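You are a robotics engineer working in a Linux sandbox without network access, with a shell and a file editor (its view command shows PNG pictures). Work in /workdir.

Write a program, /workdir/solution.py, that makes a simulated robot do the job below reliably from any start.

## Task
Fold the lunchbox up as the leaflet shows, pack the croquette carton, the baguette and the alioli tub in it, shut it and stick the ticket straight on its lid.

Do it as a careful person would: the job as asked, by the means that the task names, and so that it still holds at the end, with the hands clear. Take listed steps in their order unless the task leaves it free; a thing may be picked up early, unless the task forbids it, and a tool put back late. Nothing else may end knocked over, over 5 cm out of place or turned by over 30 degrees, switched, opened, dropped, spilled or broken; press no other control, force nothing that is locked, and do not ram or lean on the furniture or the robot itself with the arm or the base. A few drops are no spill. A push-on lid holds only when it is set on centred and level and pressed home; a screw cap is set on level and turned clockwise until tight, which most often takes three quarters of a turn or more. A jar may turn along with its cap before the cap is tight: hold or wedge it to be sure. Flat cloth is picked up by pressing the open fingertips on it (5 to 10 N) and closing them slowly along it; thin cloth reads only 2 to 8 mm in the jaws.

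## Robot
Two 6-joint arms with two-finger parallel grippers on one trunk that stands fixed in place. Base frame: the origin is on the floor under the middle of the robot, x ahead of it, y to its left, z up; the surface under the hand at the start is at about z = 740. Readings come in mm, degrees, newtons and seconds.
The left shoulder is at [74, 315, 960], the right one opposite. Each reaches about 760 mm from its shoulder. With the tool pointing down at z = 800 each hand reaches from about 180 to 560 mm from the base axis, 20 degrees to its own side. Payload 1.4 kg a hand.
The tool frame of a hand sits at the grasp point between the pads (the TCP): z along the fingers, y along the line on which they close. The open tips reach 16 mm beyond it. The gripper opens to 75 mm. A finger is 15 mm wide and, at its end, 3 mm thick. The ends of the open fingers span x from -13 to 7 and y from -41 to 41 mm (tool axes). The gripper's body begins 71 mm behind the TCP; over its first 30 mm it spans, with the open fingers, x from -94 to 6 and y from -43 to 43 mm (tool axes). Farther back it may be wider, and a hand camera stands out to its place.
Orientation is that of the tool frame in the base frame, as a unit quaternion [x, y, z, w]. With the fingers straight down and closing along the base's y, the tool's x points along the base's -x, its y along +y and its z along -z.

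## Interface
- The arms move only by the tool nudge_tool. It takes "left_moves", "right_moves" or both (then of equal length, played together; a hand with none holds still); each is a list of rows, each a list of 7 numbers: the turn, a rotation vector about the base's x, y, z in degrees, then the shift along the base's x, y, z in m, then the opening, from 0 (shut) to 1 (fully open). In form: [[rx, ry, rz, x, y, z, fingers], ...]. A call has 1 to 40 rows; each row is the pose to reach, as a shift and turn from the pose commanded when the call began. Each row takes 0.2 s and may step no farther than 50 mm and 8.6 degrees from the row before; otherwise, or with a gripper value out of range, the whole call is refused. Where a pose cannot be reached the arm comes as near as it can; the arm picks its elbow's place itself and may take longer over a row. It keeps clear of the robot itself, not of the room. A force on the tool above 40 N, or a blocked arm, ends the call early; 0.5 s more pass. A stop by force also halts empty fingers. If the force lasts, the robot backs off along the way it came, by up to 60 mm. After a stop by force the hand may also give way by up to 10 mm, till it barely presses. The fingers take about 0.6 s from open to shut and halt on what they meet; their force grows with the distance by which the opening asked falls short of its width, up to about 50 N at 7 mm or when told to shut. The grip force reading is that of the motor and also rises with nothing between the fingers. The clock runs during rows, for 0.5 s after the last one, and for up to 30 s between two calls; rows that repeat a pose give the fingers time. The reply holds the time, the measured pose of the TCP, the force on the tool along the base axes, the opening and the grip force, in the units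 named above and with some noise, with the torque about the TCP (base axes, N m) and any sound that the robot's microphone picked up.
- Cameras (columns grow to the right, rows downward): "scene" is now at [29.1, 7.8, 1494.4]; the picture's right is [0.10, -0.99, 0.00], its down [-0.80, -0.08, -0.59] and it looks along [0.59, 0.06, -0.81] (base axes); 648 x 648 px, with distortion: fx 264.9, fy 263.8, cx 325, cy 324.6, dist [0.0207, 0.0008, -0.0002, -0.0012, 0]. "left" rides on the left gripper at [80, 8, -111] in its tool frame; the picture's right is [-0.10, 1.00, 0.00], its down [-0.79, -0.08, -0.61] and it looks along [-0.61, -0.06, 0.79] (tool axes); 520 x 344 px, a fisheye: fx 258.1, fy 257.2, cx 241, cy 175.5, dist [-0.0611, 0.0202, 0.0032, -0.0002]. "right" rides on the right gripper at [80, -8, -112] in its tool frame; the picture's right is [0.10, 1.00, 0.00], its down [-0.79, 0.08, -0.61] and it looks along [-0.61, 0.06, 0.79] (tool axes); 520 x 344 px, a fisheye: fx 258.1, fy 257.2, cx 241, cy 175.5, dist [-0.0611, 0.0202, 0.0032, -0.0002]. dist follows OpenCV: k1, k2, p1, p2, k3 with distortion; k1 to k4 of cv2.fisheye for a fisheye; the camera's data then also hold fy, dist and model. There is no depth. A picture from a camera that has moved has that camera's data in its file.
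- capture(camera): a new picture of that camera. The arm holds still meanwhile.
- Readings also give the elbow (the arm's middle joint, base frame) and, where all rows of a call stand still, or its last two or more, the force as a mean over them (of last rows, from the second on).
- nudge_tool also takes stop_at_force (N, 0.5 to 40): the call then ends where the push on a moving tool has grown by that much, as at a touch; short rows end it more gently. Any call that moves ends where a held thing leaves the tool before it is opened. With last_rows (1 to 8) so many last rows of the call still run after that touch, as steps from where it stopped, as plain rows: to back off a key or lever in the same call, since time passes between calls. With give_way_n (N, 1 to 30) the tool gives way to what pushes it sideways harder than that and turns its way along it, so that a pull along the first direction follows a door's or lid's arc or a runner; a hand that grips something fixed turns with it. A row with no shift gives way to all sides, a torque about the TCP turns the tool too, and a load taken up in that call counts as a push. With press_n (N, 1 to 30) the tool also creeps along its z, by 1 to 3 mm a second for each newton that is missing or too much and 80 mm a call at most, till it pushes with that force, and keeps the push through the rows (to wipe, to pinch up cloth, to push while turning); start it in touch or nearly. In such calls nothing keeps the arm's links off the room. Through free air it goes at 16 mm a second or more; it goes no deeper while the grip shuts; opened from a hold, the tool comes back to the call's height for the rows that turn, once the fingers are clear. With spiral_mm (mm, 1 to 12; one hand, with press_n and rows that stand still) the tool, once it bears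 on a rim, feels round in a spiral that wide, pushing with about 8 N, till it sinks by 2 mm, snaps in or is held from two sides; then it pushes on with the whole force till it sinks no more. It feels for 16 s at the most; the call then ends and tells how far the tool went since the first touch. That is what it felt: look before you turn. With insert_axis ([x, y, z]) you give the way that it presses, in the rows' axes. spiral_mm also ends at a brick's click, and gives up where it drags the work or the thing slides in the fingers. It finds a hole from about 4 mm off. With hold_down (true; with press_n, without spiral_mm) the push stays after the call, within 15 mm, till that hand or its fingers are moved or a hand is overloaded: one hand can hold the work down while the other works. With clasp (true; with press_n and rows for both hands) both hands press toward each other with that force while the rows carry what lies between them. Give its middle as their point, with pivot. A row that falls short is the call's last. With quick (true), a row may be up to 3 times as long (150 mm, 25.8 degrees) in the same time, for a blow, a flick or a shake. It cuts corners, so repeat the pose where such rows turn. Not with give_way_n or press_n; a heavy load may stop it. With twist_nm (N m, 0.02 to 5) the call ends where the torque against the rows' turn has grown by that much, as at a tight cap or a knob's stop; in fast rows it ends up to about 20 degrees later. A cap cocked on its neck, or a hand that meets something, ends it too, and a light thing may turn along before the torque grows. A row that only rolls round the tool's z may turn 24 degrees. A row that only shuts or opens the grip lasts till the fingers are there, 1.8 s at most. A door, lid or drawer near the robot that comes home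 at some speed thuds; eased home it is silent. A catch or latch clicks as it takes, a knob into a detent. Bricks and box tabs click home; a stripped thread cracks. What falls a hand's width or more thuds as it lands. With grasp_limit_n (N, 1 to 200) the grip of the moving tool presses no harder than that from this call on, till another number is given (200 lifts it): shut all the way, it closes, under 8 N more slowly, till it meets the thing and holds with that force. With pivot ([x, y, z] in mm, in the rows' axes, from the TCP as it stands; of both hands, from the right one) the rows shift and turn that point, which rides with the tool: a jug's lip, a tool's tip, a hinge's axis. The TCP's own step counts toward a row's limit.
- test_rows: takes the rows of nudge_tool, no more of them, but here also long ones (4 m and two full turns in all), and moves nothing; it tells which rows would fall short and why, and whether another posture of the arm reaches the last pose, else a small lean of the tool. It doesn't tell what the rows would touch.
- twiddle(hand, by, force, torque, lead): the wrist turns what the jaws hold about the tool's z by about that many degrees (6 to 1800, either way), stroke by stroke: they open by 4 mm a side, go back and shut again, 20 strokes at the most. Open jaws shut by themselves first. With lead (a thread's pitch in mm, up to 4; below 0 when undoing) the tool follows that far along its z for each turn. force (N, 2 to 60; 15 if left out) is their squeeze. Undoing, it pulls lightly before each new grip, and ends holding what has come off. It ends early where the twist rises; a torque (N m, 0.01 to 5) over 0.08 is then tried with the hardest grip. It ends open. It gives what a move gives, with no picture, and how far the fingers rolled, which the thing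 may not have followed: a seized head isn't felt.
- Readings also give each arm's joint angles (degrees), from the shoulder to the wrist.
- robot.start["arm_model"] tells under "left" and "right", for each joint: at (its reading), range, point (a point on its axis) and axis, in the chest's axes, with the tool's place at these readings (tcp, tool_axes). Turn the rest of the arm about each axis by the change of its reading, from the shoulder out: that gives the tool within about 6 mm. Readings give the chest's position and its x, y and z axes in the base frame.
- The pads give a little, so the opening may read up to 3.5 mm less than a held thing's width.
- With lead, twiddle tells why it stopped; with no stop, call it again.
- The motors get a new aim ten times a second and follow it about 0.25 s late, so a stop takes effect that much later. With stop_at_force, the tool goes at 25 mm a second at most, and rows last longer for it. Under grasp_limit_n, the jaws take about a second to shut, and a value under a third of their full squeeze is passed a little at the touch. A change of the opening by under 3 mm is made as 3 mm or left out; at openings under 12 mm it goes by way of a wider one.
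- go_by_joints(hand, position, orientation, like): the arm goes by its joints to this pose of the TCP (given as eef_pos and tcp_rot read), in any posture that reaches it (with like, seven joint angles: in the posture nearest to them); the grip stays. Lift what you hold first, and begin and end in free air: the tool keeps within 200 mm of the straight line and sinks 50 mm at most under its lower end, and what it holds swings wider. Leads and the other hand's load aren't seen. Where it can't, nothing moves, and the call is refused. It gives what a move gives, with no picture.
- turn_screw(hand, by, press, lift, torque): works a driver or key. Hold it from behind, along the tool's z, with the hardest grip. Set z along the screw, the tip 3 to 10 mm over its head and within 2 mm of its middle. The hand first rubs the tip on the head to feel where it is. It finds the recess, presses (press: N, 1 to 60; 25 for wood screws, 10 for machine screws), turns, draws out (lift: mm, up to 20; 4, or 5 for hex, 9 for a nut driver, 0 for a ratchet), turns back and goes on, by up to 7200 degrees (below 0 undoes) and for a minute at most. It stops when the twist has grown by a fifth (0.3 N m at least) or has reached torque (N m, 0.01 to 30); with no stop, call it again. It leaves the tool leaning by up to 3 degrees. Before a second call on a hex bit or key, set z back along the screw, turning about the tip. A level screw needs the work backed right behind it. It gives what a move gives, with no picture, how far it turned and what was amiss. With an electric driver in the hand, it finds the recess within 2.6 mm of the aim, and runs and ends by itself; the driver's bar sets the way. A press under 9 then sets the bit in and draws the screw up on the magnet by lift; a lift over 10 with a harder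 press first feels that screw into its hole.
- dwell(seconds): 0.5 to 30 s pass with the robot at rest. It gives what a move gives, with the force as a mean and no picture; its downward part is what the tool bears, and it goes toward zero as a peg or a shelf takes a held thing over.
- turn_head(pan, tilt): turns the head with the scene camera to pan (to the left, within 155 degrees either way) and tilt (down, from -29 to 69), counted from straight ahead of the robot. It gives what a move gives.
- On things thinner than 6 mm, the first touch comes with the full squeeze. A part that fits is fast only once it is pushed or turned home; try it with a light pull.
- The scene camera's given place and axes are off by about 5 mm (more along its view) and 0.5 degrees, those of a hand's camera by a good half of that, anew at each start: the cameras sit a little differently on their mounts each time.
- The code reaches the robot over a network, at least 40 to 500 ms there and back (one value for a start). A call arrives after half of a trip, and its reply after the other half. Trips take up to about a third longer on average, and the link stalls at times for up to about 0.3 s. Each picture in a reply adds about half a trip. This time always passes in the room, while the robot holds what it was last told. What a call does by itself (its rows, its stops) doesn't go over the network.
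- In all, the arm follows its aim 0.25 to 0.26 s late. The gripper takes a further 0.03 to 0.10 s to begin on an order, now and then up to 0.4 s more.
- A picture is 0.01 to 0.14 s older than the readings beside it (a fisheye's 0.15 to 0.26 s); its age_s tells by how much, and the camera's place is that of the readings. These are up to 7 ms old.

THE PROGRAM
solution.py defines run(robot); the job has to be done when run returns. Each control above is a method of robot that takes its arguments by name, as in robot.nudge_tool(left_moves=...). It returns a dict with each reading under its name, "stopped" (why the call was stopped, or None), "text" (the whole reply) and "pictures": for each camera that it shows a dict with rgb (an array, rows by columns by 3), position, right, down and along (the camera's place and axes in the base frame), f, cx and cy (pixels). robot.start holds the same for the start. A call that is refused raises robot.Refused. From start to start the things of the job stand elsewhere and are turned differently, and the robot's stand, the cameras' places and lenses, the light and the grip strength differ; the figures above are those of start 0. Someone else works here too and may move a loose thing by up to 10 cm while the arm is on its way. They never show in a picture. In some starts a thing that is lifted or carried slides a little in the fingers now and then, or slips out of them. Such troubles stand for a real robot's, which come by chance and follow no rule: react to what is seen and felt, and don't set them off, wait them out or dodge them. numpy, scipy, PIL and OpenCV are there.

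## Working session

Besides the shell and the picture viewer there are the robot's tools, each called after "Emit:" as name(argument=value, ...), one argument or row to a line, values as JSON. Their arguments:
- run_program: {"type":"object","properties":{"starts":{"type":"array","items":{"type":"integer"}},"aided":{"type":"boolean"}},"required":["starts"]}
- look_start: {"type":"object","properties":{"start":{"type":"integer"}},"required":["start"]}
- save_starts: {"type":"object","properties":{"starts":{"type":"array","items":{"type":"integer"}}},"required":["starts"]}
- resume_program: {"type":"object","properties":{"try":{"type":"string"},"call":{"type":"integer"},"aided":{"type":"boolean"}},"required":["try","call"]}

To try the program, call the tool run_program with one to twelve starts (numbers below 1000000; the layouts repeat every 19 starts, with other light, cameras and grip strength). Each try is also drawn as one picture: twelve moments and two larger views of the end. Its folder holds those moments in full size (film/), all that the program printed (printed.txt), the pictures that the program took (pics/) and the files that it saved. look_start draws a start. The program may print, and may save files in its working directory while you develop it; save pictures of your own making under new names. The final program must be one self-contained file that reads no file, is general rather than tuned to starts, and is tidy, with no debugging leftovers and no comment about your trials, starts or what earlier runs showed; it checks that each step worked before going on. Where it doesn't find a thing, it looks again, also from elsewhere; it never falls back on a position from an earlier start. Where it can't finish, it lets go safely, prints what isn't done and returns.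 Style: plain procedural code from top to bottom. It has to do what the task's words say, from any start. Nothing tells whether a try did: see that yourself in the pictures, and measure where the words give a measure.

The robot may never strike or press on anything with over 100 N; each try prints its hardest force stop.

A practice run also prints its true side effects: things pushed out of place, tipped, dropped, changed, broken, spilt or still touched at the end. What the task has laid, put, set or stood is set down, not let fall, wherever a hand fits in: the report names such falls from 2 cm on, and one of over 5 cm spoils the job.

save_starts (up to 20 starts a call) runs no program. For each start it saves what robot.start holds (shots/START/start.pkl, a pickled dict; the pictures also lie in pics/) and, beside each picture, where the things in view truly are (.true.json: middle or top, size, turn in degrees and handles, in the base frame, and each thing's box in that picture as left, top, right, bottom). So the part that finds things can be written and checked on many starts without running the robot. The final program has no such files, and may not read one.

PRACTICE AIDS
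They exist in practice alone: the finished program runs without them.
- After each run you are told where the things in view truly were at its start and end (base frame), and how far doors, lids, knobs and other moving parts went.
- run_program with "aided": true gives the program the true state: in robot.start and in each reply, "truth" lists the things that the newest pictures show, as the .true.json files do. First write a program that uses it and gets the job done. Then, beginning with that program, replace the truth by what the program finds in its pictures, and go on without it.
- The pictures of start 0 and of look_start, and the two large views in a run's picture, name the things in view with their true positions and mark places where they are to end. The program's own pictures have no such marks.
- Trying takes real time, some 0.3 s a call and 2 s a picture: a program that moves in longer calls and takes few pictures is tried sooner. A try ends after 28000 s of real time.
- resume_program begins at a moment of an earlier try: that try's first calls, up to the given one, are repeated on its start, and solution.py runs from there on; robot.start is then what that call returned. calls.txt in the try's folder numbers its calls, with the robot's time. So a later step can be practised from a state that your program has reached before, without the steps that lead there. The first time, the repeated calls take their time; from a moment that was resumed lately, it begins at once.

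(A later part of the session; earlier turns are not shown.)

```bash
cd /workdir && cat tmp/v1/steps.py
```

```text
SIDE = {"left": 1, "right": -1}
OTHER = {"left": "right", "right": "left"}


def go(hand, *ways, **options):
    if not move(**{hand: list(ways)}, **options) and not ("left the tool" in S["last"]["text"] and move(**{hand: list(ways[-1:])}, **options)):
        show("FAILED", hand)
        angles("failed", (hand, "scene"))
        raise RuntimeError("move failed")


def brace(hand, force, point, torque=0.0):
    """With its next move, the other hand is told to bear this force."""
    arm = S[hand]
    wrench = np.r_[force, np.cross(point - goal_pose(hand)[0], force) + 1000 * torque] + arm["force"]
    S["braced"] = {hand: [(arm["goal"] + push_offset(hand, arm["goal"], wrench) - SAG, arm["grip"])]}


def follow(hand, *ways, limit=5.0, stride=12.0, braced=False, **options):
    """Goes along the ways in short calls, and after each adds the push that it takes to keep the fingertip on them."""
    arm = S[hand]
    extra = arm.get("extra", np.zeros(3)) * np.any(arm["force"])
    for w in ways:
        (p0, R0), grip0, force0 = goal_pose(hand), arm["grip"], arm["force"][:3] - extra
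        turn, force1 = rotvec(w["R"] @ R0.T), np.zeros(3) if w["force"] is None else w["force"]
        n = int(np.ceil(max(1, (np.linalg.norm(w["p"] - p0) + 38 * abs(w["grip"] - grip0)) / stride)))
        for k in np.arange(1, n + 1) / n:
            part = dict(w, p=p0 + (w["p"] - p0) * k, R=rot(turn * k) @ R0, grip=grip0 + (w["grip"] - grip0) * k, force=force0 + (force1 - force0) * k + extra)
            if braced:
                brace(OTHER[hand], -part["force"], part["p"])
            go(hand, part, dict(part, rows=1), **options)
            p, _, points, axes = true_chain(hand, arm["q"])
            levers = cross(axes, p - points)
            extra = extra + 0.7 * np.linalg.solve(levers.T @ (levers / STIFFNESS[:, None]) / 1000, part["p"] - p)
            extra *= min(1, limit / max(np.linalg.norm(extra), 1e-6))
            arm["extra"] = extra
            if S.get("verbose"):
                print("      f", tb(p), (p - part["p"]) @ S["box"][1], (arm["force"][:3]) @ S["box"][1], S["last"][hand + "_finger_gap"])


def sin(a):
    return np.sin(np.radians(a))


def cos(a):
    return np.cos(np.radians(a))


def gap_of(hand, expected):
    if S.get("dry"):
        S[hand]["grip"] = expected / 75
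        return expected
    return S["last"][hand + "_finger_gap"] + 2


def eased(hand, p, R):
    """The tool's attitude leant toward the shoulder as far as it takes to reach p."""
    axis = unit(np.cross(vec(0, 0, 1), S[hand]["points"][0] - p))
    for lean in range(0, 61, 4):
        q, miss = solve(hand, p, rot(lean * axis) @ R, S[hand]["goal"])
        if miss < 1 and q[3] < 78:
            break
    return rot(lean * axis) @ R


def hover(hand, p, R=None, grip=None, speed=250):
    return way(p, eased(hand, p, goal_pose(hand)[1] if R is None else R), grip, speed=speed)


def park(hand):
    p = goal_pose(hand)[0]
    go(hand, hover(hand, vec(p[0], p[1], max(p[2], 890))), way(vec(280, SIDE[hand] * 340, 960), rot([0, -5, 0]) @ DOWN, speed=250))


def land(hand, p, R, grip, height=110):
    go(hand, hover(hand, p + [0, 0, height], R, grip), way(p + [0, 0, 12], R, speed=120))
    settle(hand)
    go(hand, way(p, speed=15))


def lift(hand, height=130, R=None):
    p = goal_pose(hand)[0]
    go(hand, way(p + [0, 0, 15], speed=50), hover(hand, vec(p[0], p[1], TABLE + height), R))


def drag(hand, x, y, yaw, u=0.0):
    """Slides the blank under two fingertips."""
    R = held(180)
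    land(hand, at(u, 0, 3), R, 1)
    go(hand, way(force=[0, 0, -10], rows=3))
    p0, R0 = tip_pose(hand)
    turn = rot([0, 0, yaw]) @ S["box"][1].T
    goal = vec(x, y, TABLE) + turn @ (p0 - S["box"][0])
    goal[2] = TABLE + 3
    shift = goal - p0
    go(hand, way(force=vec(0, 0, -10) + 5 * unit(shift)), way(goal, turn @ R, force=vec(0, 0, -10) + 5 * unit(shift), speed=50), way(force=[0, 0, -8]))
    show("dragged", hand)
    S["box"] = (vec(x, y, TABLE), rot([0, 0, yaw]))
    lift(hand)
    relocate((hand,))


def relax(hand):
    S[hand].update(goal=S[hand]["q"].copy(), force=np.zeros(6))
    send({hand: [(S[hand]["q"].copy(), S[hand]["grip"])] * 2})


def anchor(hand, u, v, swing=0, gap=40, press=18, camera=180, tilt=0):
    R = held(camera, swing, tilt)
    p = at(u, v, 3 + 4 * sin(swing) + gap / 2 * abs(sin(tilt)))
    go(hand, hover(hand, p + [0, 0, 100], R, gap / 75), way(p + [0, 0, 12], R, speed=120), way(p, speed=20), way(force=[0, 0, -press], rows=3), grasp_limit_n=200)


def check(tag, hand):
    show(tag, hand)
    angles(tag, (hand,))


def find_edge(hand, p, R, push):
    """Lands beside a flat flap and slides the fingertip along the table against its edge."""
    land(hand, p - 10 * unit(push), R, 1)
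    go(hand, way(force=[0, 0, -3], rows=2), way(p, force=push - [0, 0, 1.5], speed=20), way(force=push - [0, 0, 1.5], rows=2))
    show("edge", hand)


def pad_way(s, u, reach, height, force, gap=75, lean=6, pitch=0, finger=1, **options):
    """The outer (finger=1) or inner fingertip at a place of side s; force is (inward, upward)."""
    R = held(180, pitch, -s * lean)
    p = at(u, s * reach, height) - finger * s * gap / 2 * R[:, 1]
    return way(p, R, gap / 75, along(0, -s * force[0], force[1]), lever=finger * s * gap / 2, **options)


def step_place():
    drag("right", 325, 0, 0)


def fold_back_ear(hand):
    s = SIDE[hand]
    park(hand)
    anchor(OTHER[hand], 85, -s * 58, 0, 10, tilt=s * 8)

    def on(angle, radius, force, **options):
        S["folds"][hand + " back ear"] = angle
        lift_off = 3.0 * (angle > 80)
        return pad_way(s, 88, 99.8 + radius * cos(angle) + lift_off * sin(angle), radius * sin(angle) - 2 * lift_off * min(0, cos(angle)), force, speed=35, **options)

    w = on(0, 54.7, (0, 0))
    find_edge(hand, w["p"], w["R"], along(0, -6 * s, 0))
    go(hand, *[on(angle, 56.7, (push, 0)) for angle, push in ((8, 6), (20, 5.4), (35, 4.8), (50, 3.5), (63, 2), (75, 1))])
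    check("up", hand)
    go(hand, on(100, 42, (0.5, 0), gap=60, lean=12), on(125, 40, (0.5, -0.5), gap=40, lean=20), on(150, 40, (0.5, -2), gap=30, lean=26), on(175, 40, (0, -7), gap=25, lean=28))
    check("flat", hand)
    go(hand, on(140, 40, (0, 0), gap=30, lean=24), way(on(110, 90, (0, 0), gap=40, lean=15)["p"], speed=100))
    S["folds"][hand + " back ear"] = 92
    lift(OTHER[hand])
    relocate((hand,))


def step_back_ears():
    for hand in HANDS:
        fold_back_ear(hand)


def set_angle(fold, angle):
    return max(0.36 * angle, 0.55 * (angle - 8))


def on_ear(hand, angle, grip=None, press=0.0, moment=0.0, **options):
    """The hand on its back ear, with the back wall at that angle."""
    a, b = 33, 30
    S["folds"]["back"] = angle
    p = at(61.5 + a * cos(angle) - b * sin(angle), SIDE[hand] * 99.3, 1.5 + a * sin(angle) + b * cos(angle))
    return way(p, held(180, angle - S[hand]["lag"]), grip, vec(0, 0, -press), torque=along(0, -moment, 0), **options)


def grip_ear(hand, angle, lag):
    S[hand]["lag"] = lag
    w = on_ear(hand, angle)
    go(hand, hover(hand, w["p"] - 90 * w["R"][:, 2], w["R"], 0.6), way(w["p"] - 40 * w["R"][:, 2], w["R"]))
    settle(hand)
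    go(hand, on_ear(hand, angle, speed=60), way(grip=0, rows=5), grasp_limit_n=200)
    check("gripped", hand)


def turn_wall(hand, top, rest, press=3.0):
    start = S["folds"].get("back", 0)
    return [on_ear(hand, a, None, press, WALL_SPRING * (a - max(rest, set_angle("back", a))), speed=70) for a in np.linspace(start, top, 2 + int(abs(top - start) / 8))[1:]]


def leave_ear(hand):
    p, R = goal_pose(hand)
    go(hand, way(grip=0.4, rows=3), way(p + along(-20, 0, 45)), hover(hand, at(-35, SIDE[hand] * 150, 170), held(180, 25)))


WALL_SPRING = 0.006


def step_back_wall():
    go("left", hover("left", at(-35, 150, 170), held(180, 25)))
    grip_ear("right", 0, 4)
    go("right", *turn_wall("right", 58, 0))
    check("top", "right")
    grip_ear("left", 58, 36)
    S["box"] = (vec(395, 0, TABLE), np.eye(3))
    move(**{hand: [on_ear(hand, 58, None, 2, 0.1, speed=70)] for hand in HANDS})
    check("carried", "left")
    leave_ear("right")
    go("left", *turn_wall("left", 90, 0))
    check("top", "left")
    go("left", *turn_wall("left", 38, 38, 2))
    leave_ear("left")
    relocate(("left",))


def pinch(hand, hinge, outward, length, camera, top, swing, first):
    """One fingertip stands by the hinge, the other squeezes the flap's edge, and the hand tips over the standing one."""
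    rest = S["folds"].get("front", 0)
    inset, out = 7 + length * (1 - cos(rest)), along(*outward, 0)
    sign = np.sign(out @ held(camera)[:, 1])
    foot = at(*hinge, 3) - inset * out

    def standing(tilt, gap, grip=None, press=20, **options):
        turn = swing * max(0, tilt - 10) / (top - 10)
        R = held(camera, turn, sign * tilt)
        return way(foot + sign * gap / 2 * R[:, 1] + [0, 0, 4 * sin(turn)], R, grip, vec(0, 0, -press), lever=-sign * gap / 2, **options)

    start = -1.5 if rest < 5 else 0.5
    w = standing(start, 75)
    land(hand, w["p"], w["R"], 1, 110 if first else 45)
    go(hand, standing(start, 75, rows=4))
    go(hand, standing(start, 70, 0, rows=6), grasp_limit_n=12 if rest < 5 else 8)
    gap = gap_of(hand, 70)
    show("shut", hand)
    p, R = tip_pose(hand)
    foot[:2] += 0.7 * (p - sign * gap / 2 * R[:, 1] - foot)[:2]
    tilts = [t for t in (-0.5, 0.5, 1.5, 3, 5, 7.5, *np.arange(11, top, 4.5), top) if t > start + (rest >= 5) * 4]
    for low, high, squeeze in ((-5, 13, 12 if rest < 5 else 8), (13, 25, 8), (25, 90, 6)):
        ways = [standing(t, gap - inset * (1 - cos(t)) - inset * np.tan(np.radians(rest + 8)) * sin(t)) for t in tilts if low < t <= high]
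        if ways:
            go(hand, *ways, grasp_limit_n=squeeze)
    check("top", hand)


def let_go(hand, R):
    relax(hand)
    p = tip_pose(hand)[0]
    move(**{hand: [way(p + [0, 0, 3], grip=1, rows=3)]}, grasp_limit_n=200)
    go(hand, way(p + [-3, 0, 30], R, 1, speed=80))


def step_front_lift():
    park("right")
    for count, (top, swing) in enumerate(((24, 0), (38, 10), (38, 24))):
        pinch("left", (-61.5, 84), (-1, 0), 63, 90, top, swing, count == 0)
        if count < 2:
            let_go("left", held(90, 5, 15))
            relocate(("left",))
    S["folds"]["front"] = 60


def step_front_crease():
    radius = 42.0

    def on_wall(angle, lean, gap=None, press=0.0, moment=0.0, inward=0.0, swing=30, **options):
        R = held(270, swing, lean)
        S["folds"]["front"] = angle
        p = at(-61.5 - radius * cos(angle), -46, 1.5 + radius * sin(angle))
        if gap is not None and gap < 70:
            p = p - (gap / 2 - 1.5) * R[:, 1] * np.sign(R[:, 1] @ along(-1, 0, 0))
        return way(p, R, None if gap is None else gap / 75, along(inward, 0, -press), torque=along(0, moment, 0), lever=np.sign(R[:, 1] @ along(-1, 0, 0)) * (gap or 0) / 2, **options)

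    w = on_wall(60, -26, 75)
    go("right", way(w["p"] + [0, 0, 90], w["R"], 1), way(w["p"] + [0, 0, 35]))
    settle("right")
    go("right", way(w["p"], speed=60))
    check("down", "right")
    go("right", way(grip=0, rows=6), grasp_limit_n=200)
    check("gripped", "right")
    relax("left")
    p, R = tip_pose("left")
    move(left=[way(p + [0, 0, 3], grip=1, rows=3)], grasp_limit_n=200)
    go("left", way(p + [-3, 20, 30], held(90, 30, 33), 1, speed=80), way(p + [0, 80, 90], held(100, 25, 15)))
    go("left", hover("left", at(-10, 190, 150), held(180, 10)))
    S["box"] = (vec(368, 0, TABLE), np.eye(3))
    go("right", on_wall(75, -15, None, 2, 0.2, -1, speed=50))
    check("carried", "right")
    hold_base("left")
    ways = []
    for angle in (90, 105, 120, 132):
        torque = WALL_SPRING * (angle - set_angle("front", angle))
        press = torque / 0.09 + max(0, angle - 100) / 5
        ways.append(on_wall(angle, angle - 90, None, press, torque + press * radius / 1000 * cos(angle), speed=60))
    go("right", *ways)
    check("stroke", "right")
    p, R = tip_pose("right")
    lean = np.degrees(np.arcsin(abs(R[2, 1])))
    radius = (p[2] - TABLE - 1.5) / cos(lean)
    S["box"][0][0] += 0.5 * (p[0] + 61.5 - radius * sin(lean) - S["box"][0][0])
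    print("lean", lean, "radius", radius, "box", S["box"][0])
    angle = 90 + lean
    go("right", on_wall(angle, lean, 3, 11, 0, 3, rows=2), on_wall(angle + 4, lean - 4, 12, 11, 0, 3, rows=3))
    check("open", "right")
    for angle, lean, gap, inward in ((140, 16, 24, 3), (155, 5, 32, 3), (178, -4, 38, 0)):
        go("right", on_wall(angle, lean, gap, 13, 0, inward, 25, speed=40))
        check("down", "right")
    go("right", on_wall(150, 0, 40, 6, 0, 1, 25, speed=60), on_wall(120, 0, 44, 1, 0, 1, 25, speed=60), on_wall(85, 0, 44, 0, 0, 0, 25, speed=60))
    go("right", way(goal_pose("right")[0] + [-10, -10, 70], speed=100))
    S["folds"]["front"] = 79
    relocate(("right",))


def fold_front_ear(hand):
    s = SIDE[hand]
    R = held(180 - 80 * s, 10)

    def on(angle, radius, gap, push=1.5, behind=20, **options):
        S["folds"][hand + " front ear"] = max(0, angle)
        p = at(-61.5 + radius * sin(angle) - 8 * cos(angle) - gap / 2, s * (99.8 + radius * cos(angle) + behind), 45)
        return way(p, R, gap / 75, push * along(cos(angle), -s * sin(angle), 0), **{"speed": 45, **options})

    w = on(-25, 30, 0, 0)
    go(hand, hover(hand, w["p"] + [0, 0, 70], R, 0), way(w["p"] + [0, 0, 25], R))
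    settle(hand)
    go(hand, way(w["p"], speed=60), on(10, 30, 0), on(35, 30, 22), on(60, 30, 40), on(90, 30, 48, behind=17), on(120, 30, 48, behind=12), on(140, 38, 44, behind=6))
    check("swept", hand)
    S["folds"][hand + " front ear"] = 175
    p = at(-60, s * 72, 45)
    go(hand, way(p + along(6, 0, 0), grip=0.35, rows=2), way(p, grip=0, rows=5), grasp_limit_n=25)
    check("clamped", hand)
    S["folds"][hand + " front ear"] = 92
    go(hand, way(p + along(8, 0, 0), grip=0.5, rows=3), way(p + along(10, s * 10, 35), speed=80), way(p + along(10, s * 60, 70), held(180 - 50 * s, 10)), grasp_limit_n=200)


def side_point(outer, curl, length):
    """Where a point of the inner wall is, as (distance from the box's middle, height)."""
    return (103.2 + 63.1 * cos(outer) + 6.8 * cos(outer + curl / 2) + length * cos(outer + curl),
            1.5 + 63.1 * sin(outer) + 6.8 * sin(outer + curl / 2) + length * sin(outer + curl))


def on_side(hand, outer, curl, length, force, u=0, **options):
    S["folds"].update({hand + " outer": outer, hand + " top": curl / 2, hand + " inner": curl / 2})
    reach, height = side_point(outer, curl, length)
    return pad_way(SIDE[hand], u, reach + 1.5 * sin(outer + curl), height - 1.5 * cos(outer + curl), force, **{"speed": 45, **options})


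def raise_side(hand):
    s = SIDE[hand]
    w = on_side(hand, 0, 0, 59.2, (0, 0), pitch=8)
    find_edge(hand, w["p"], w["R"], along(0, -6 * s, 0))
    go(hand, *[on_side(hand, outer, curl, 61.2, (push, 0), pitch=8) for outer, curl, push in ((3, 3, 6), (9, 9, 5.4), (18, 18, 4.5), (28, 28, 3.5), (38, 36, 2.5), (50, 40, 2))])
    check("up", hand)
    go(hand, on_side(hand, 64, 42, 45, (2, 0), pitch=8), on_side(hand, 76, 42, 42, (2, 0), pitch=8))
    check("up", hand)
    w = on_side(hand, 38, 14, 61, (0, 0), pitch=8, speed=100)
    go(hand, on_side(hand, 55, 25, 50, (0, 0), pitch=8, speed=100), w, way(w["p"] + along(0, s * 10, 50)))
    S["folds"].update({hand + " outer": 38, hand + " top": 7, hand + " inner": 7})


def roll_side(hand):
    outer, curl = S["folds"][hand + " outer"], S["folds"][hand + " top"] + S["folds"][hand + " inner"]
    s, common = SIDE[hand], dict(pitch=42, finger=-1, u=14)
    w = on_side(hand, outer, curl, 26, (0, 0), gap=0, lean=18, **common)
    p = w["p"] + along(0, s * 42, 0)
    go(hand, hover(hand, p + [0, 0, 70], w["R"], 0), way(p, w["R"], speed=100))
    settle(hand)
    S["verbose"] = False
    follow(hand, on_side(hand, 55, curl + 6, 28, (1, 0), gap=0, lean=18, **common), on_side(hand, 72, 28, 30, (1.5, 0), gap=0, lean=14, **common), on_side(hand, 88, 40, 32, (2, -1), gap=20, lean=8, **common))
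    check3("up", hand)
    follow(hand, on_side(hand, 90, 65, 33, (1, -2), gap=45, lean=3, **common), on_side(hand, 90, 90, 34, (0, -3), gap=60, lean=0, **common))
    check3("level", hand)
    follow(hand, on_side(hand, 90, 115, 35, (0, -4), gap=54, lean=0, **common), on_side(hand, 90, 140, 36, (0, -4), gap=38, lean=0, **common))
    check3("down", hand)


def latch_side(hand):
    s, common = SIDE[hand], dict(pitch=42, finger=-1, u=14)
    follow(hand, on_side(hand, 90, 150, 44, (0, -3), gap=36, lean=0, **common), on_side(hand, 90, 158, 52, (0, -3), gap=32, lean=0, **common))
    check3("near", hand)
    for attempt in range(4):
        w = on_side(hand, 90, 180, 50, (0, -1), gap=10, lean=0, rows=5, **common)
        go(hand, dict(w, grip=0), way(force=[0, 0, -1], rows=4), grasp_limit_n=200)
        check3("squeezed %.0f" % S["last"][hand + "_grasp_force"], hand)
        gap = gap_of(hand, 10)
        if gap < 13:
            break
        go(hand, way(grip=(gap + 2) / 75, force=[0, 0, -3], rows=4))
        check("eased", hand)
    S["clicks"] = 0
    move(**{hand: [way(grip=0, force=[0, 0, -6], rows=4)]}, grasp_limit_n=8)
    for press in (15, 21):
        move(**{hand: [way(grip=0, force=[0, 0, -press], torque=along(0, -0.04 * press, 0), rows=4)]})
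        check3("pressed %.0f" % S["last"][hand + "_grasp_force"], hand)
    relax(hand)
    move(**{hand: [way(grip=0.4, rows=3)]}, grasp_limit_n=200)
    go(hand, way(w["p"] + along(-25, 0, 75), grip=0.4))
    relocate((hand,))
    if S["clicks"] < 2 or True:
        R, p = held(180, 22), at(-12, s * 99.8, 68)
        go(hand, way(p + [0, 0, 20], R, 0), way(p + [0, 0, 5]))
        settle(hand)
        go(hand, way(p, speed=15), way(force=[0, 0, -12], rows=2), way(force=[0, 0, -28], rows=4))
        check3("tip press", hand)
        go(hand, way(rows=3), way(p + along(-15, 0, 40), held(180, 25)))
        relocate((hand,))


def check3(tag, hand):
    show(tag, hand)
    angles(tag, (hand, OTHER[hand]))


def hold_base(hand):
    anchor(hand, 20, SIDE[hand] * 55, 10, 10, 14, tilt=-SIDE[hand] * 8)


def swap_anchor(hand):
    lift(OTHER[hand])
    go(OTHER[hand], hover(OTHER[hand], at(-30, SIDE[OTHER[hand]] * 190, 150), held(180, 10)))
    hold_base(hand)


def step_front_ears():
    fold_front_ear("right")
    relocate(("right",))
    swap_anchor("right")
    fold_front_ear("left")
    relocate(("left",))


def step_raise_sides():
    raise_side("left")
    relocate(("left",))
    swap_anchor("left")
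    raise_side("right")
    relocate(("right",))
    lift("left")
    go("right", hover("right", at(-30, -200, 170), held(180, 30)))


def step_hold_walls():
    go("left", hover("left", at(-45, 160, 170), held(180, 30)))
    grip_ear("right", S["folds"]["back"], 36)
    go("right", *turn_wall("right", 89, 0, 6))
    check("held", "right")
    rest = S["folds"]["front"]

    def on_front(angle, grip=None, press=0.0, **options):
        S["folds"]["front"] = angle
        p = at(-61.5, 99.3, 1.5) + S["box"][1] @ rot([0, angle - 90, 0]) @ vec(73.5, 0, 9.5)
        return way(p, held(180, 125 - angle), grip, along(0.3 * press, 0, -press), **options)

    w = on_front(rest)
    go("left", hover("left", w["p"] + along(-25, 0, 85), w["R"], 0.4), way(w["p"] + along(-15, 0, 45), w["R"]))
    settle("left")
    go("left", on_front(rest, speed=60), way(grip=0, rows=6), grasp_limit_n=5)
    check3("light", "left")
    for angle, press in ((rest + 3, 2), (rest + 7, 3), (90, 4)):
        go("left", on_front(angle, None, press, speed=20))
        check3("drag", "left")
    go("left", on_front(90, 0, 4, rows=3), grasp_limit_n=200)
    check3("tight", "left")
    leave_ear("right")
    check3("alone", "left")


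def step_right_roll():
    roll_side("right")


def step_right_latch():
    latch_side("right")


def step_left_roll():
    p = at(-5, -99.8, 30)
    go("right", hover("right", p + along(-10, 0, 70), held(180, 30), 0.5), way(p, speed=60), way(grip=0, rows=4), way(force=[0, 0, -6], rows=2), grasp_limit_n=30)
    relax("left")
    p = tip_pose("left")[0]
    move(left=[way(grip=0.4, rows=3)])
    go("left", way(p + along(-15, 0, 40), speed=80), way(p + along(-25, 0, 100)), hover("left", at(-30, 200, 170), held(180, 30)))
    check3("left off", "left")
    relocate(("left",))
    roll_side("left")
    latch_side("left")
    relax("right")
    p = tip_pose("right")[0]
    move(right=[way(grip=0.5, rows=3)])
    go("right", way(p + along(-10, 0, 80)))
    move(**{hand: [hover(hand, at(-60, SIDE[hand] * 200, 200), held(180, 20))] for hand in HANDS})
    check3("done", "left")


STEPS = [step_place, step_back_ears, step_back_wall, step_front_lift, step_front_crease, step_front_ears, step_raise_sides, step_hold_walls, step_right_roll, step_right_latch, step_left_roll]
```

```bash
cd /workdir && cat tmp/v1/pack.py tmp/v1/lid.py tmp/v1/ticket.py
```

```text
FOODS = {"baguette": dict(size=(129, 41, 31), grip=3.5, tip=9, place=(32, -16), lean=15),
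         "croquette carton": dict(size=(110, 52, 32), grip=7, tip=21, place=(-17, -28), lean=-3),
         "alioli tub": dict(size=(56, 56, 43), grip=7, tip=30, place=(-12, 57), lean=0)}


def bearing(hand, p):
    d = S[hand]["points"][0] - p
    return np.degrees(np.arctan2(d[1], d[0])) % 360


def facing(hand, p, turn, swing=0.0, tilt=0.0):
    """The tool at p with its camera turned by so much from the direction of its shoulder."""
    return rot([0, 0, bearing(hand, p) + turn - 180]) @ rot([tilt, 0, 0]) @ rot([0, -swing, 0]) @ DOWN


def turn_of(hand, p, R):
    camera = np.cross(R[:, 1], [0, 0, -1])
    return (np.degrees(np.arctan2(camera[1], camera[0])) - bearing(hand, p) + 180) % 360 - 180


def reachable(hand, p, R):
    q, miss = solve(hand, p, R, vec(180 - bearing(hand, p), 30, 90, 20, 90, 0))
    return miss < 1 and q[2] > 28 and abs(q[3]) < 82 and abs(q[5]) < 110


def travel(hand, p, R, grip=None, speed=220):
    """Ways to a pose that turn the wrist the way round that its range allows."""
    p0, R0 = goal_pose(hand)
    turn0, turn1 = turn_of(hand, p0, R0), turn_of(hand, p, R)
    lean0, lean1 = facing(hand, p0, turn0).T @ R0, facing(hand, p, turn1).T @ R
    ways = []
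    for k in np.linspace(0, 1, 5)[1:]:
        between = p0 + (p - p0) * k
        ways.append(hover(hand, between, facing(hand, between, turn0 + (turn1 - turn0) * k) @ rot(k * rotvec(lean1 @ lean0.T)) @ lean0, grip, speed))
    return ways


def grasps(name, x, y, yaw):
    p = vec(x, y, TABLE + FOODS[name]["tip"])
    turns = [0] if name == "alioli tub" else [(yaw + k - bearing("left", p) + 180) % 360 - 180 for k in (0, 180)]
    for swing in range(12, 49, 6):
        for turn in sorted(turns, key=abs):
            R = facing("left", p, turn, swing)
            tip = p + [0, 0, 4 * sin(swing)] + 9 * sin(swing) * unit(R[:, 2] * [1, 1, 0])
            if reachable("left", tip, R) and reachable("left", tip - 45 * R[:, 2] + [0, 0, 25], R):
                yield tip, R, swing


def shut_gently(hand, limit):
    for _ in range(6):
        before = S["last"][hand + "_finger_gap"]
        go(hand, way(grip=0, rows=4), grasp_limit_n=limit)
        if before - S["last"][hand + "_finger_gap"] < 1:
            break
    return gap_of(hand, 45)


def pick(name, tip, R):
    food = FOODS[name]
    go("left", *travel("left", vec(*(tip - 60 * R[:, 2])[:2], TABLE + 130), R, 1), way(tip - 45 * R[:, 2] + [0, 0, 25], R))
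    settle("left")
    go("left", way(tip - 20 * R[:, 2], speed=60))
    settle("left")
    go("left", way(tip, speed=30))
    settle("left")
    shut_gently("left", food["grip"])
    check("gripped %.1f" % S["last"]["left_grasp_force"], "left")
    S["in hand"] = tip_pose("left")
    go("left", way(tip + [0, 0, 25], speed=40), hover("left", vec(*(tip - 40 * R[:, 2])[:2], TABLE + 120), speed=100))
    check("lifted", "left")


def set_down(name, centre, R, swing):
    food = FOODS[name]
    tip = centre + [0, 0, food["tip"] + 4 * sin(swing)] + 9 * sin(swing) * unit(R[:, 2] - R[:, 1] * 0 - vec(0, 0, R[2, 2])) * [0, 1, 0]
    go("left", *travel("left", vec(*tip[:2], TABLE + 120), R, speed=150), way(tip + [0, 0, 68], speed=80))
    settle("left")
    check("above", "left")
    follow("left", way(tip + [0, 0, 1], R, 0, speed=30), limit=2, stride=18)
    check("down", "left")
    gap = gap_of("left", food["size"][1])
    move(left=[way(grip=(gap + 4) / 75, rows=3)])
    go("left", way(tip - 25 * R[:, 2], speed=30), way(tip - 75 * R[:, 2], speed=80), way(vec(*(tip - 75 * R[:, 2])[:2], TABLE + 130)))
    check("left", "left")


def drag_nearer(name, x, y, yaw):
    p = vec(x, y, TABLE + FOODS[name]["size"][2] + 3)
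    turn = (yaw + 90 - bearing("left", p) + 90) % 180 - 90
    R = next(R for R in (facing("left", p, turn, swing) for swing in range(24, 61, 6)) if reachable("left", p + [0, 0, 40], R))
    go("left", *travel("left", p + [0, 0, 80], R, 0.65), way(p + [0, 0, 15], R))
    settle("left")
    go("left", way(p, speed=20), way(force=[0, 0, -3], rows=3))
    check("on top", "left")
    pull = vec(cos(bearing("left", p)), sin(bearing("left", p)), 0)
    go("left", way(force=1.5 * pull - [0, 0, 3]), way(p + 110 * pull, force=1.5 * pull - [0, 0, 3], speed=50))
    check("dragged", "left")
    go("left", way(rows=2), way(p + 110 * pull + [0, 0, 90]))


def pack(name):
    food = FOODS[name]
    for attempt in range(4):
        go("left", *travel("left", vec(230, 470, 960), held(200, 10)))
        x, y, yaw = spot(name)
        options = list(grasps(name, x, y, yaw))
        if not options:
            drag_nearer(name, x, y, yaw)
            continue
        tip, R, swing = options[0]
        pick(name, tip, R)
        if gap_of("left", 45) < 25:
            continue
        if swing > 30:
            set_down(name, at(-10, 225, 0), held(90, swing), swing)
            continue
        go("left", *travel("left", at(-15, 215, 120), held(90, swing), speed=150))
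        set_down(name, at(*food["place"], 3), held(90, swing, food["lean"]), swing)
        go("left", way(at(-20, 200, 150)))
        return


def step_pack():
    park("right")
    for name in FOODS:
        pack(name)
        relocate(("left",))
        foods()


STEPS += [step_pack]


def lid_pose(hand):
    return held(180 - 90 * SIDE[hand], {"left": 74, "right": 56}[hand])


def on_lid(hand, v, forward=0.0, gap=None, **options):
    """The hand beside the upright lid, its front fingertip so far ahead of the lid's middle plane."""
    height = {"left": 110, "right": 132}[hand]
    lean = S["folds"]["back"] + S["folds"].get("lid", 0) - 90
    u = 62 - (height - 64.5) * sin(lean) - forward + (gap or 0) / 2
    return way(at(u, SIDE[hand] * v, height), lid_pose(hand), None if gap is None else gap / 75, **options)


def clamp_lid(hand):
    w = on_lid(hand, 175, 20, 40)
    go(hand, *travel(hand, w["p"] + [0, 0, 40], held(180 - 90 * SIDE[hand], 35), 0.55), w)
    settle(hand)
    go(hand, on_lid(hand, 79, 20, 40, speed=70))
    settle(hand)
    go(hand, way(grip=0, rows=5), grasp_limit_n=200)
    check("clamped", hand)


def fold_wing(hand, top):
    s = SIDE[hand]

    def on(angle, radius, gap, push):
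        S["folds"][hand + " wing"] = max(angle, 0)
        force = -push * along(cos(angle), s * sin(angle), 0)
        return on_lid(hand, 91.7 + radius * cos(angle) + 2 * sin(angle), radius * sin(angle) - 2 * cos(angle), gap, force=force, speed=45, lever=gap / 2 * np.sign(lid_pose(hand)[:, 1] @ along(-1, 0, 0)))

    w = on_lid(hand, 175, -22, 0)
    if np.linalg.norm(goal_pose(hand)[0] - w["p"]) > 60:
        go(hand, *travel(hand, w["p"] + [0, 0, 40], held(180 - 90 * s, 35), 0))
    go(hand, w, on_lid(hand, 122, -22, 0, speed=80))
    settle(hand)
    follow(hand, on(0, 30, 0, 0.5), on(25, 31, 0, 2), on(50, 32, 18, 2.5), on(75, 33, 44, 2.5), braced=True, limit=2.5)
    check3("half", hand)
    follow(hand, on(100, 34, 46, 2.5), on(125, 35, 38, 2.5), braced=True, limit=2.5)
    check3("swept", hand)
    follow(hand, on(top, 36, 36 * sin(top) + 3.5, 1.2), braced=True, limit=2.5)
    check3("over", hand)
    brace(OTHER[hand], np.zeros(3), w["p"])


def leave_lid(hand):
    relax(hand)
    v = SIDE[hand] * ((tip_pose(hand)[0] - S["box"][0]) @ along(0, 1, 0))
    move(**{hand: [on_lid(hand, v, 18, 30, rows=2), on_lid(hand, v, 64, 75, rows=4)]})
    if S["folds"].get(hand + " wing", 0) > 20:
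        S["folds"][hand + " wing"] = 92
    check("opened", hand)
    go(hand, on_lid(hand, 110, 64, 75, speed=60), on_lid(hand, 175, 50, 75, speed=100))


def step_right_wing():
    clamp_lid("left")
    fold_wing("right", 154)
    leave_lid("right")
    relocate(("right",))


def held_lid(hand, v):
    """Where the crease under the tuck flap is, and how the lid leans, by the jaws that hold the lid."""
    p, R = tip_pose(hand)
    p, normal = (p - S["box"][0]) @ S["box"][1], R[:, 1] @ S["box"][1]
    return vec(p[0] + 1.5 - (normal[1] * (v - p[1]) + normal[2] * (184.5 - p[2])) / normal[0], 184.5), np.degrees(np.arctan(normal[2] / normal[0]))


def on_tuck(knee, angle, radius, gap=0.0, lean=None, push=0.0, moment=0.0, press=0.0, **options):
    """The right hand's upper fingertip on the outside of the tuck flap."""
    S["folds"]["tuck"] = angle
    lean = angle if lean is None else lean
    R = held(270, 42, -lean)
    p = at(knee[0] - radius * sin(angle) - gap / 2 * cos(lean), 10, knee[1] + radius * cos(angle) - gap / 2 * sin(lean))
    return way(p, R, gap / 75, along(-push * cos(angle), 0, -push * sin(angle) - press), torque=along(0, -moment, 0),
               lever=gap / 2 * np.sign(R[:, 1] @ along(0, 0, 1)), **{"speed": 60, **options})


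def step_crease_tuck():
    knee, lid = held_lid("left", 10)
    knee[0] -= 1.5
    w = on_tuck(knee, 0, 17)
    go("right", way(at(45, -190, 215), held(270, 45), 0.6), way(w["p"] + along(0, -100, 20), w["R"]), way(w["p"], speed=80))
    settle("right")
    go("right", way(grip=0, rows=5), grasp_limit_n=200)
    check3("gripped", "right")
    brace("left", np.zeros(3), w["p"], along(0, 0.15, 0))
    go("right", *[on_tuck(knee, angle, 17, moment=0.27) for angle in (15, 40, 62, 80)])
    check3("rolled", "right")
    brace("left", np.zeros(3), w["p"])
    go("right", on_tuck(knee, 45, 20, 0, 50), on_tuck(knee, 40, 30, 30, 60), on_tuck(knee, 45, 41, 30, 70))
    check3("slid", "right")
    for angle, push in ((70, 3.5), (95, 6), (115, 6), (135, 6), (150, 6)):
        follow("right", on_tuck(knee, angle, 41, 30, 76, push), limit=2.5, braced=True)
        check3("push %d" % angle, "right")
    brace("left", np.zeros(3), w["p"])
    go("right", on_tuck(knee, 125, 41, 30, 76, 2), on_tuck(knee, 95, 41, 36, 76))
    check3("rest", "right")
    go("right", on_tuck(knee, 85, 24, 40, 77), on_tuck(knee, 79, 22, 0, 79, rows=4), on_tuck(knee, 79, 22, 0, 79, press=9, rows=2))
    check3("handle", "right")


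def step_left_wing():
    leave_lid("left")
    fold_wing("left", 154)
    leave_lid("left")
    relax("right")
    p, R = tip_pose("right")
    move(right=[way(p + [0, 0, -8], held(270, 42, -72), grip=0.55, rows=4)])
    S["folds"]["tuck"] = 108
    go("right", way(p + along(-55, -30, -8), held(270, 42, -66), speed=80))
    relocate(("left",))


def on_corner(lid, tuck, radius=42.0, gap=None, lean=None, **options):
    """The right hand astride the crease of the tuck flap: one fingertip on the flap, the other on the lid."""
    S["folds"].update(lid=lid, tuck=tuck)
    knee = vec(62 - 120 * sin(lid), 64.5 + 120 * cos(lid))
    normals = [vec(cos(angle), sin(angle)) for angle in (lid, lid + tuck)]
    tip = knee + radius * vec(-sin(lid + tuck), cos(lid + tuck)) + 1.5 * normals[1]
    lean = max(0, lid + tuck / 2 - 90) if lean is None else lean
    if gap is None:
        gap = (1.5 + (knee - tip) @ normals[0]) / cos(lid - lean)
    force = -max(0, lid - 45) / 10 * normals[0] - max(0, tuck - 88) / 12 * normals[1]
    p = at(tip[0] + gap / 2 * cos(lean), -5, tip[1] + gap / 2 * sin(lean))
    return way(p, held(270, 18, -lean), gap / 75, along(force[0], 0, force[1]), **{"speed": 50, **options})


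def on_top(lid, press, gap=66.0, lean=20.0):
    """The right hand's back fingertip on the outside of the lid."""
    S["folds"].update(lid=lid, tuck=90)
    R = held(270, 15, -lean)
    p = at(62 - 95 * sin(lid), -5, 64.5 + 95 * cos(lid)) + 2 * along(cos(lid), 0, sin(lid)) - gap / 2 * along(cos(lean), 0, sin(lean))
    return way(p, R, gap / 75, vec(0, 0, -press), speed=45, lever=gap / 2 * np.sign(R[:, 1] @ along(1, 0, 0)))


def on_knee(lid, press, clear=0.0, **options):
    """The flat back of the right hand's lower finger on the crease between lid and tuck flap."""
    S["folds"]["lid"] = lid
    p = at(80 - 121 * sin(lid), 0, 63.5 + 120 * cos(lid) + clear + np.interp(lid, (73, 90), (0, 5)))
    return way(p, held(270, 42, -52), 0, along(-2.2 * max(0, 1 - lid / 25) * (press > 0), 0, -press), **{"speed": 50, **options})


def step_lower_lid():
    lid = S["folds"]["back"] + S["folds"].get("lid", 0) - 90
    w = on_knee(lid, 0, 25)
    go("right", way(goal_pose("right")[0] + along(-5, 0, 55), w["R"], 0), w, on_knee(lid, 0, 8))
    settle("right")
    go("right", on_knee(lid, 0, speed=20), dict(on_knee(lid, 5), rows=2))
    for lid, press in ((12, 5), (25, 4.5), (40, 4), (60, 3), (81, 3.5)):
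        follow("right", on_knee(lid, press), limit=2, stride=20)
        check("lid %d" % lid, "right")
    go("right", on_knee(60, 0.5), on_knee(45, 0, 20))
    relocate(("right", "left"))


def step_shut():
    lid = S["folds"]["back"] + S["folds"].get("lid", 0) - 90
    w = on_corner(lid, 80, gap=70, lean=lid - 32)
    go("right", way(w["p"] + along(-15, 0, 50), w["R"], 0.93), way(w["p"] + along(-8, 0, 25)))
    settle("right")
    go("right", w)
    check3("astride", "right")
    for lid, tuck, radius in ((lid + 2, 100, 42), (max(lid + 3, 54), 112, 42), (59, 113, 42), (64, 112, 38), (70, 106, 31)):
        follow("right", on_corner(lid, tuck, radius), limit=2)
        check3("lid %d" % lid, "right")
    for lid, press in ((73, 3), (81, 3), (89, 3)):
        follow("right", on_top(lid, press), limit=3)
        check3("lid %d" % lid, "right")
    for press in (8, 15):
        go("right", on_top(90, press), dict(on_top(90, press), rows=3))
        check3("pressed", "right")
    go("right", way(rows=3), way(goal_pose("right")[0] + [0, 0, 25], speed=40), way(at(0, -60, 230), held(250, 35)))
    S["robot"].dwell(seconds=3)
    check3("shut", "right")


STEPS += [step_right_wing, step_crease_tuck, step_left_wing, step_lower_lid, step_shut]


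def ticket_state(tag, cams):
    angles(tag, cams)
    t = S["T"].get("ticket")
    if t:
        print("   ticket", tb(A(t["centre"], float)), "yaw", t["yaw"] + 90 - rotvec(S["box"][1])[2], "tilt", t["tilt"], t["size"], t["foot_top_z"])


def step_take_ticket():
    angles("t", ("scene",))
    t = S["T"]["ticket"]
    turn = rot([0, 0, t["yaw"] + 90])
    R = turn @ S["box"][1].T @ held(270, 0, -62)
    p = A(t["centre"], float) - turn @ vec(26, 0, 0)
    go("left", way(vec(330, 300, 960), held(130, 30), speed=250), way(vec(400, 120, 930), held(100, 50), 1))
    go("right", way(p - 70 * R[:, 2] + [0, 0, 90], turn @ S["box"][1].T @ held(230, 0, -25), 0.55, speed=200), way(p - 55 * R[:, 2] + [0, 0, 25], R), way(p - 35 * R[:, 2], speed=80))
    settle("right")
    check("before", "right")
    go("right", way(p, speed=40))
    settle("right")
    check("at", "right")
    go("right", way(grip=0, rows=5), grasp_limit_n=200)
    check("gripped", "right")
    for back, up in ((0, 10), (0, 20), (-5, 35), (-5, 50), (0, 80)):
        go("right", way(p + turn @ vec(-back, 0, up), speed=30))
        show("lift", "right")
        ticket_state("lift", ("right",))
    ticket_state("held", ("left",))


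def step_stick_ticket():
    R = held(270, 0, -60)
    go("right", way(at(-22, -20, 160), R, speed=120))
    settle("right")
    for height, u in ((130, -20), (112, -20), (100, -20), (90, -22), (80, -24), (73, -25)):
        go("right", way(at(u, -20, height), speed=30))
        settle("right")
        show("lower", "right")
        ticket_state("lower", ("right", "left"))


STEPS += [step_take_ticket, step_stick_ticket]


def step_press_ticket():
    R = held(90, 30)

    def dab(u, press=6):
        p = at(u, -20, 66.5)
        go("left", way(p + [0, 0, 22], R, 18 / 75, speed=80), way(p + [0, 0, 5], speed=50))
        go("left", way(p, speed=20), way(force=[0, 0, -press], rows=3), way(force=[0, 0, -press], rows=3))
        show("dab", "left")
        ticket_state("dab", ("left", "right"))

    go("left", way(at(22, 10, 130), R, 0.3))
    dab(22, 5)
    go("right", way(goal_pose("right")[0] + [2, 0, 6], grip=0.2, rows=3))
    ticket_state("open", ("left", "right"))
    for k in (8, 20, 45):
        go("right", way(at(-24 - k, -20, 79), speed=25))
        show("back", "right")
        ticket_state("back", ("left", "right"))
    go("right", way(at(-70, -130, 150), held(250, 20, -40)))
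    for u in (2, -18, -24):
        go("left", way(rows=2), way(goal_pose("left")[0] + [0, 0, 20], speed=40))
        ticket_state("up", ("right",))
        dab(u)
    go("left", way(rows=2), way(goal_pose("left")[0] + [0, 0, 20], speed=40), way(at(0, 30, 130)))
    S["robot"].dwell(seconds=3)
    ticket_state("end", ("left", "right"))


STEPS += [step_press_ticket]
```

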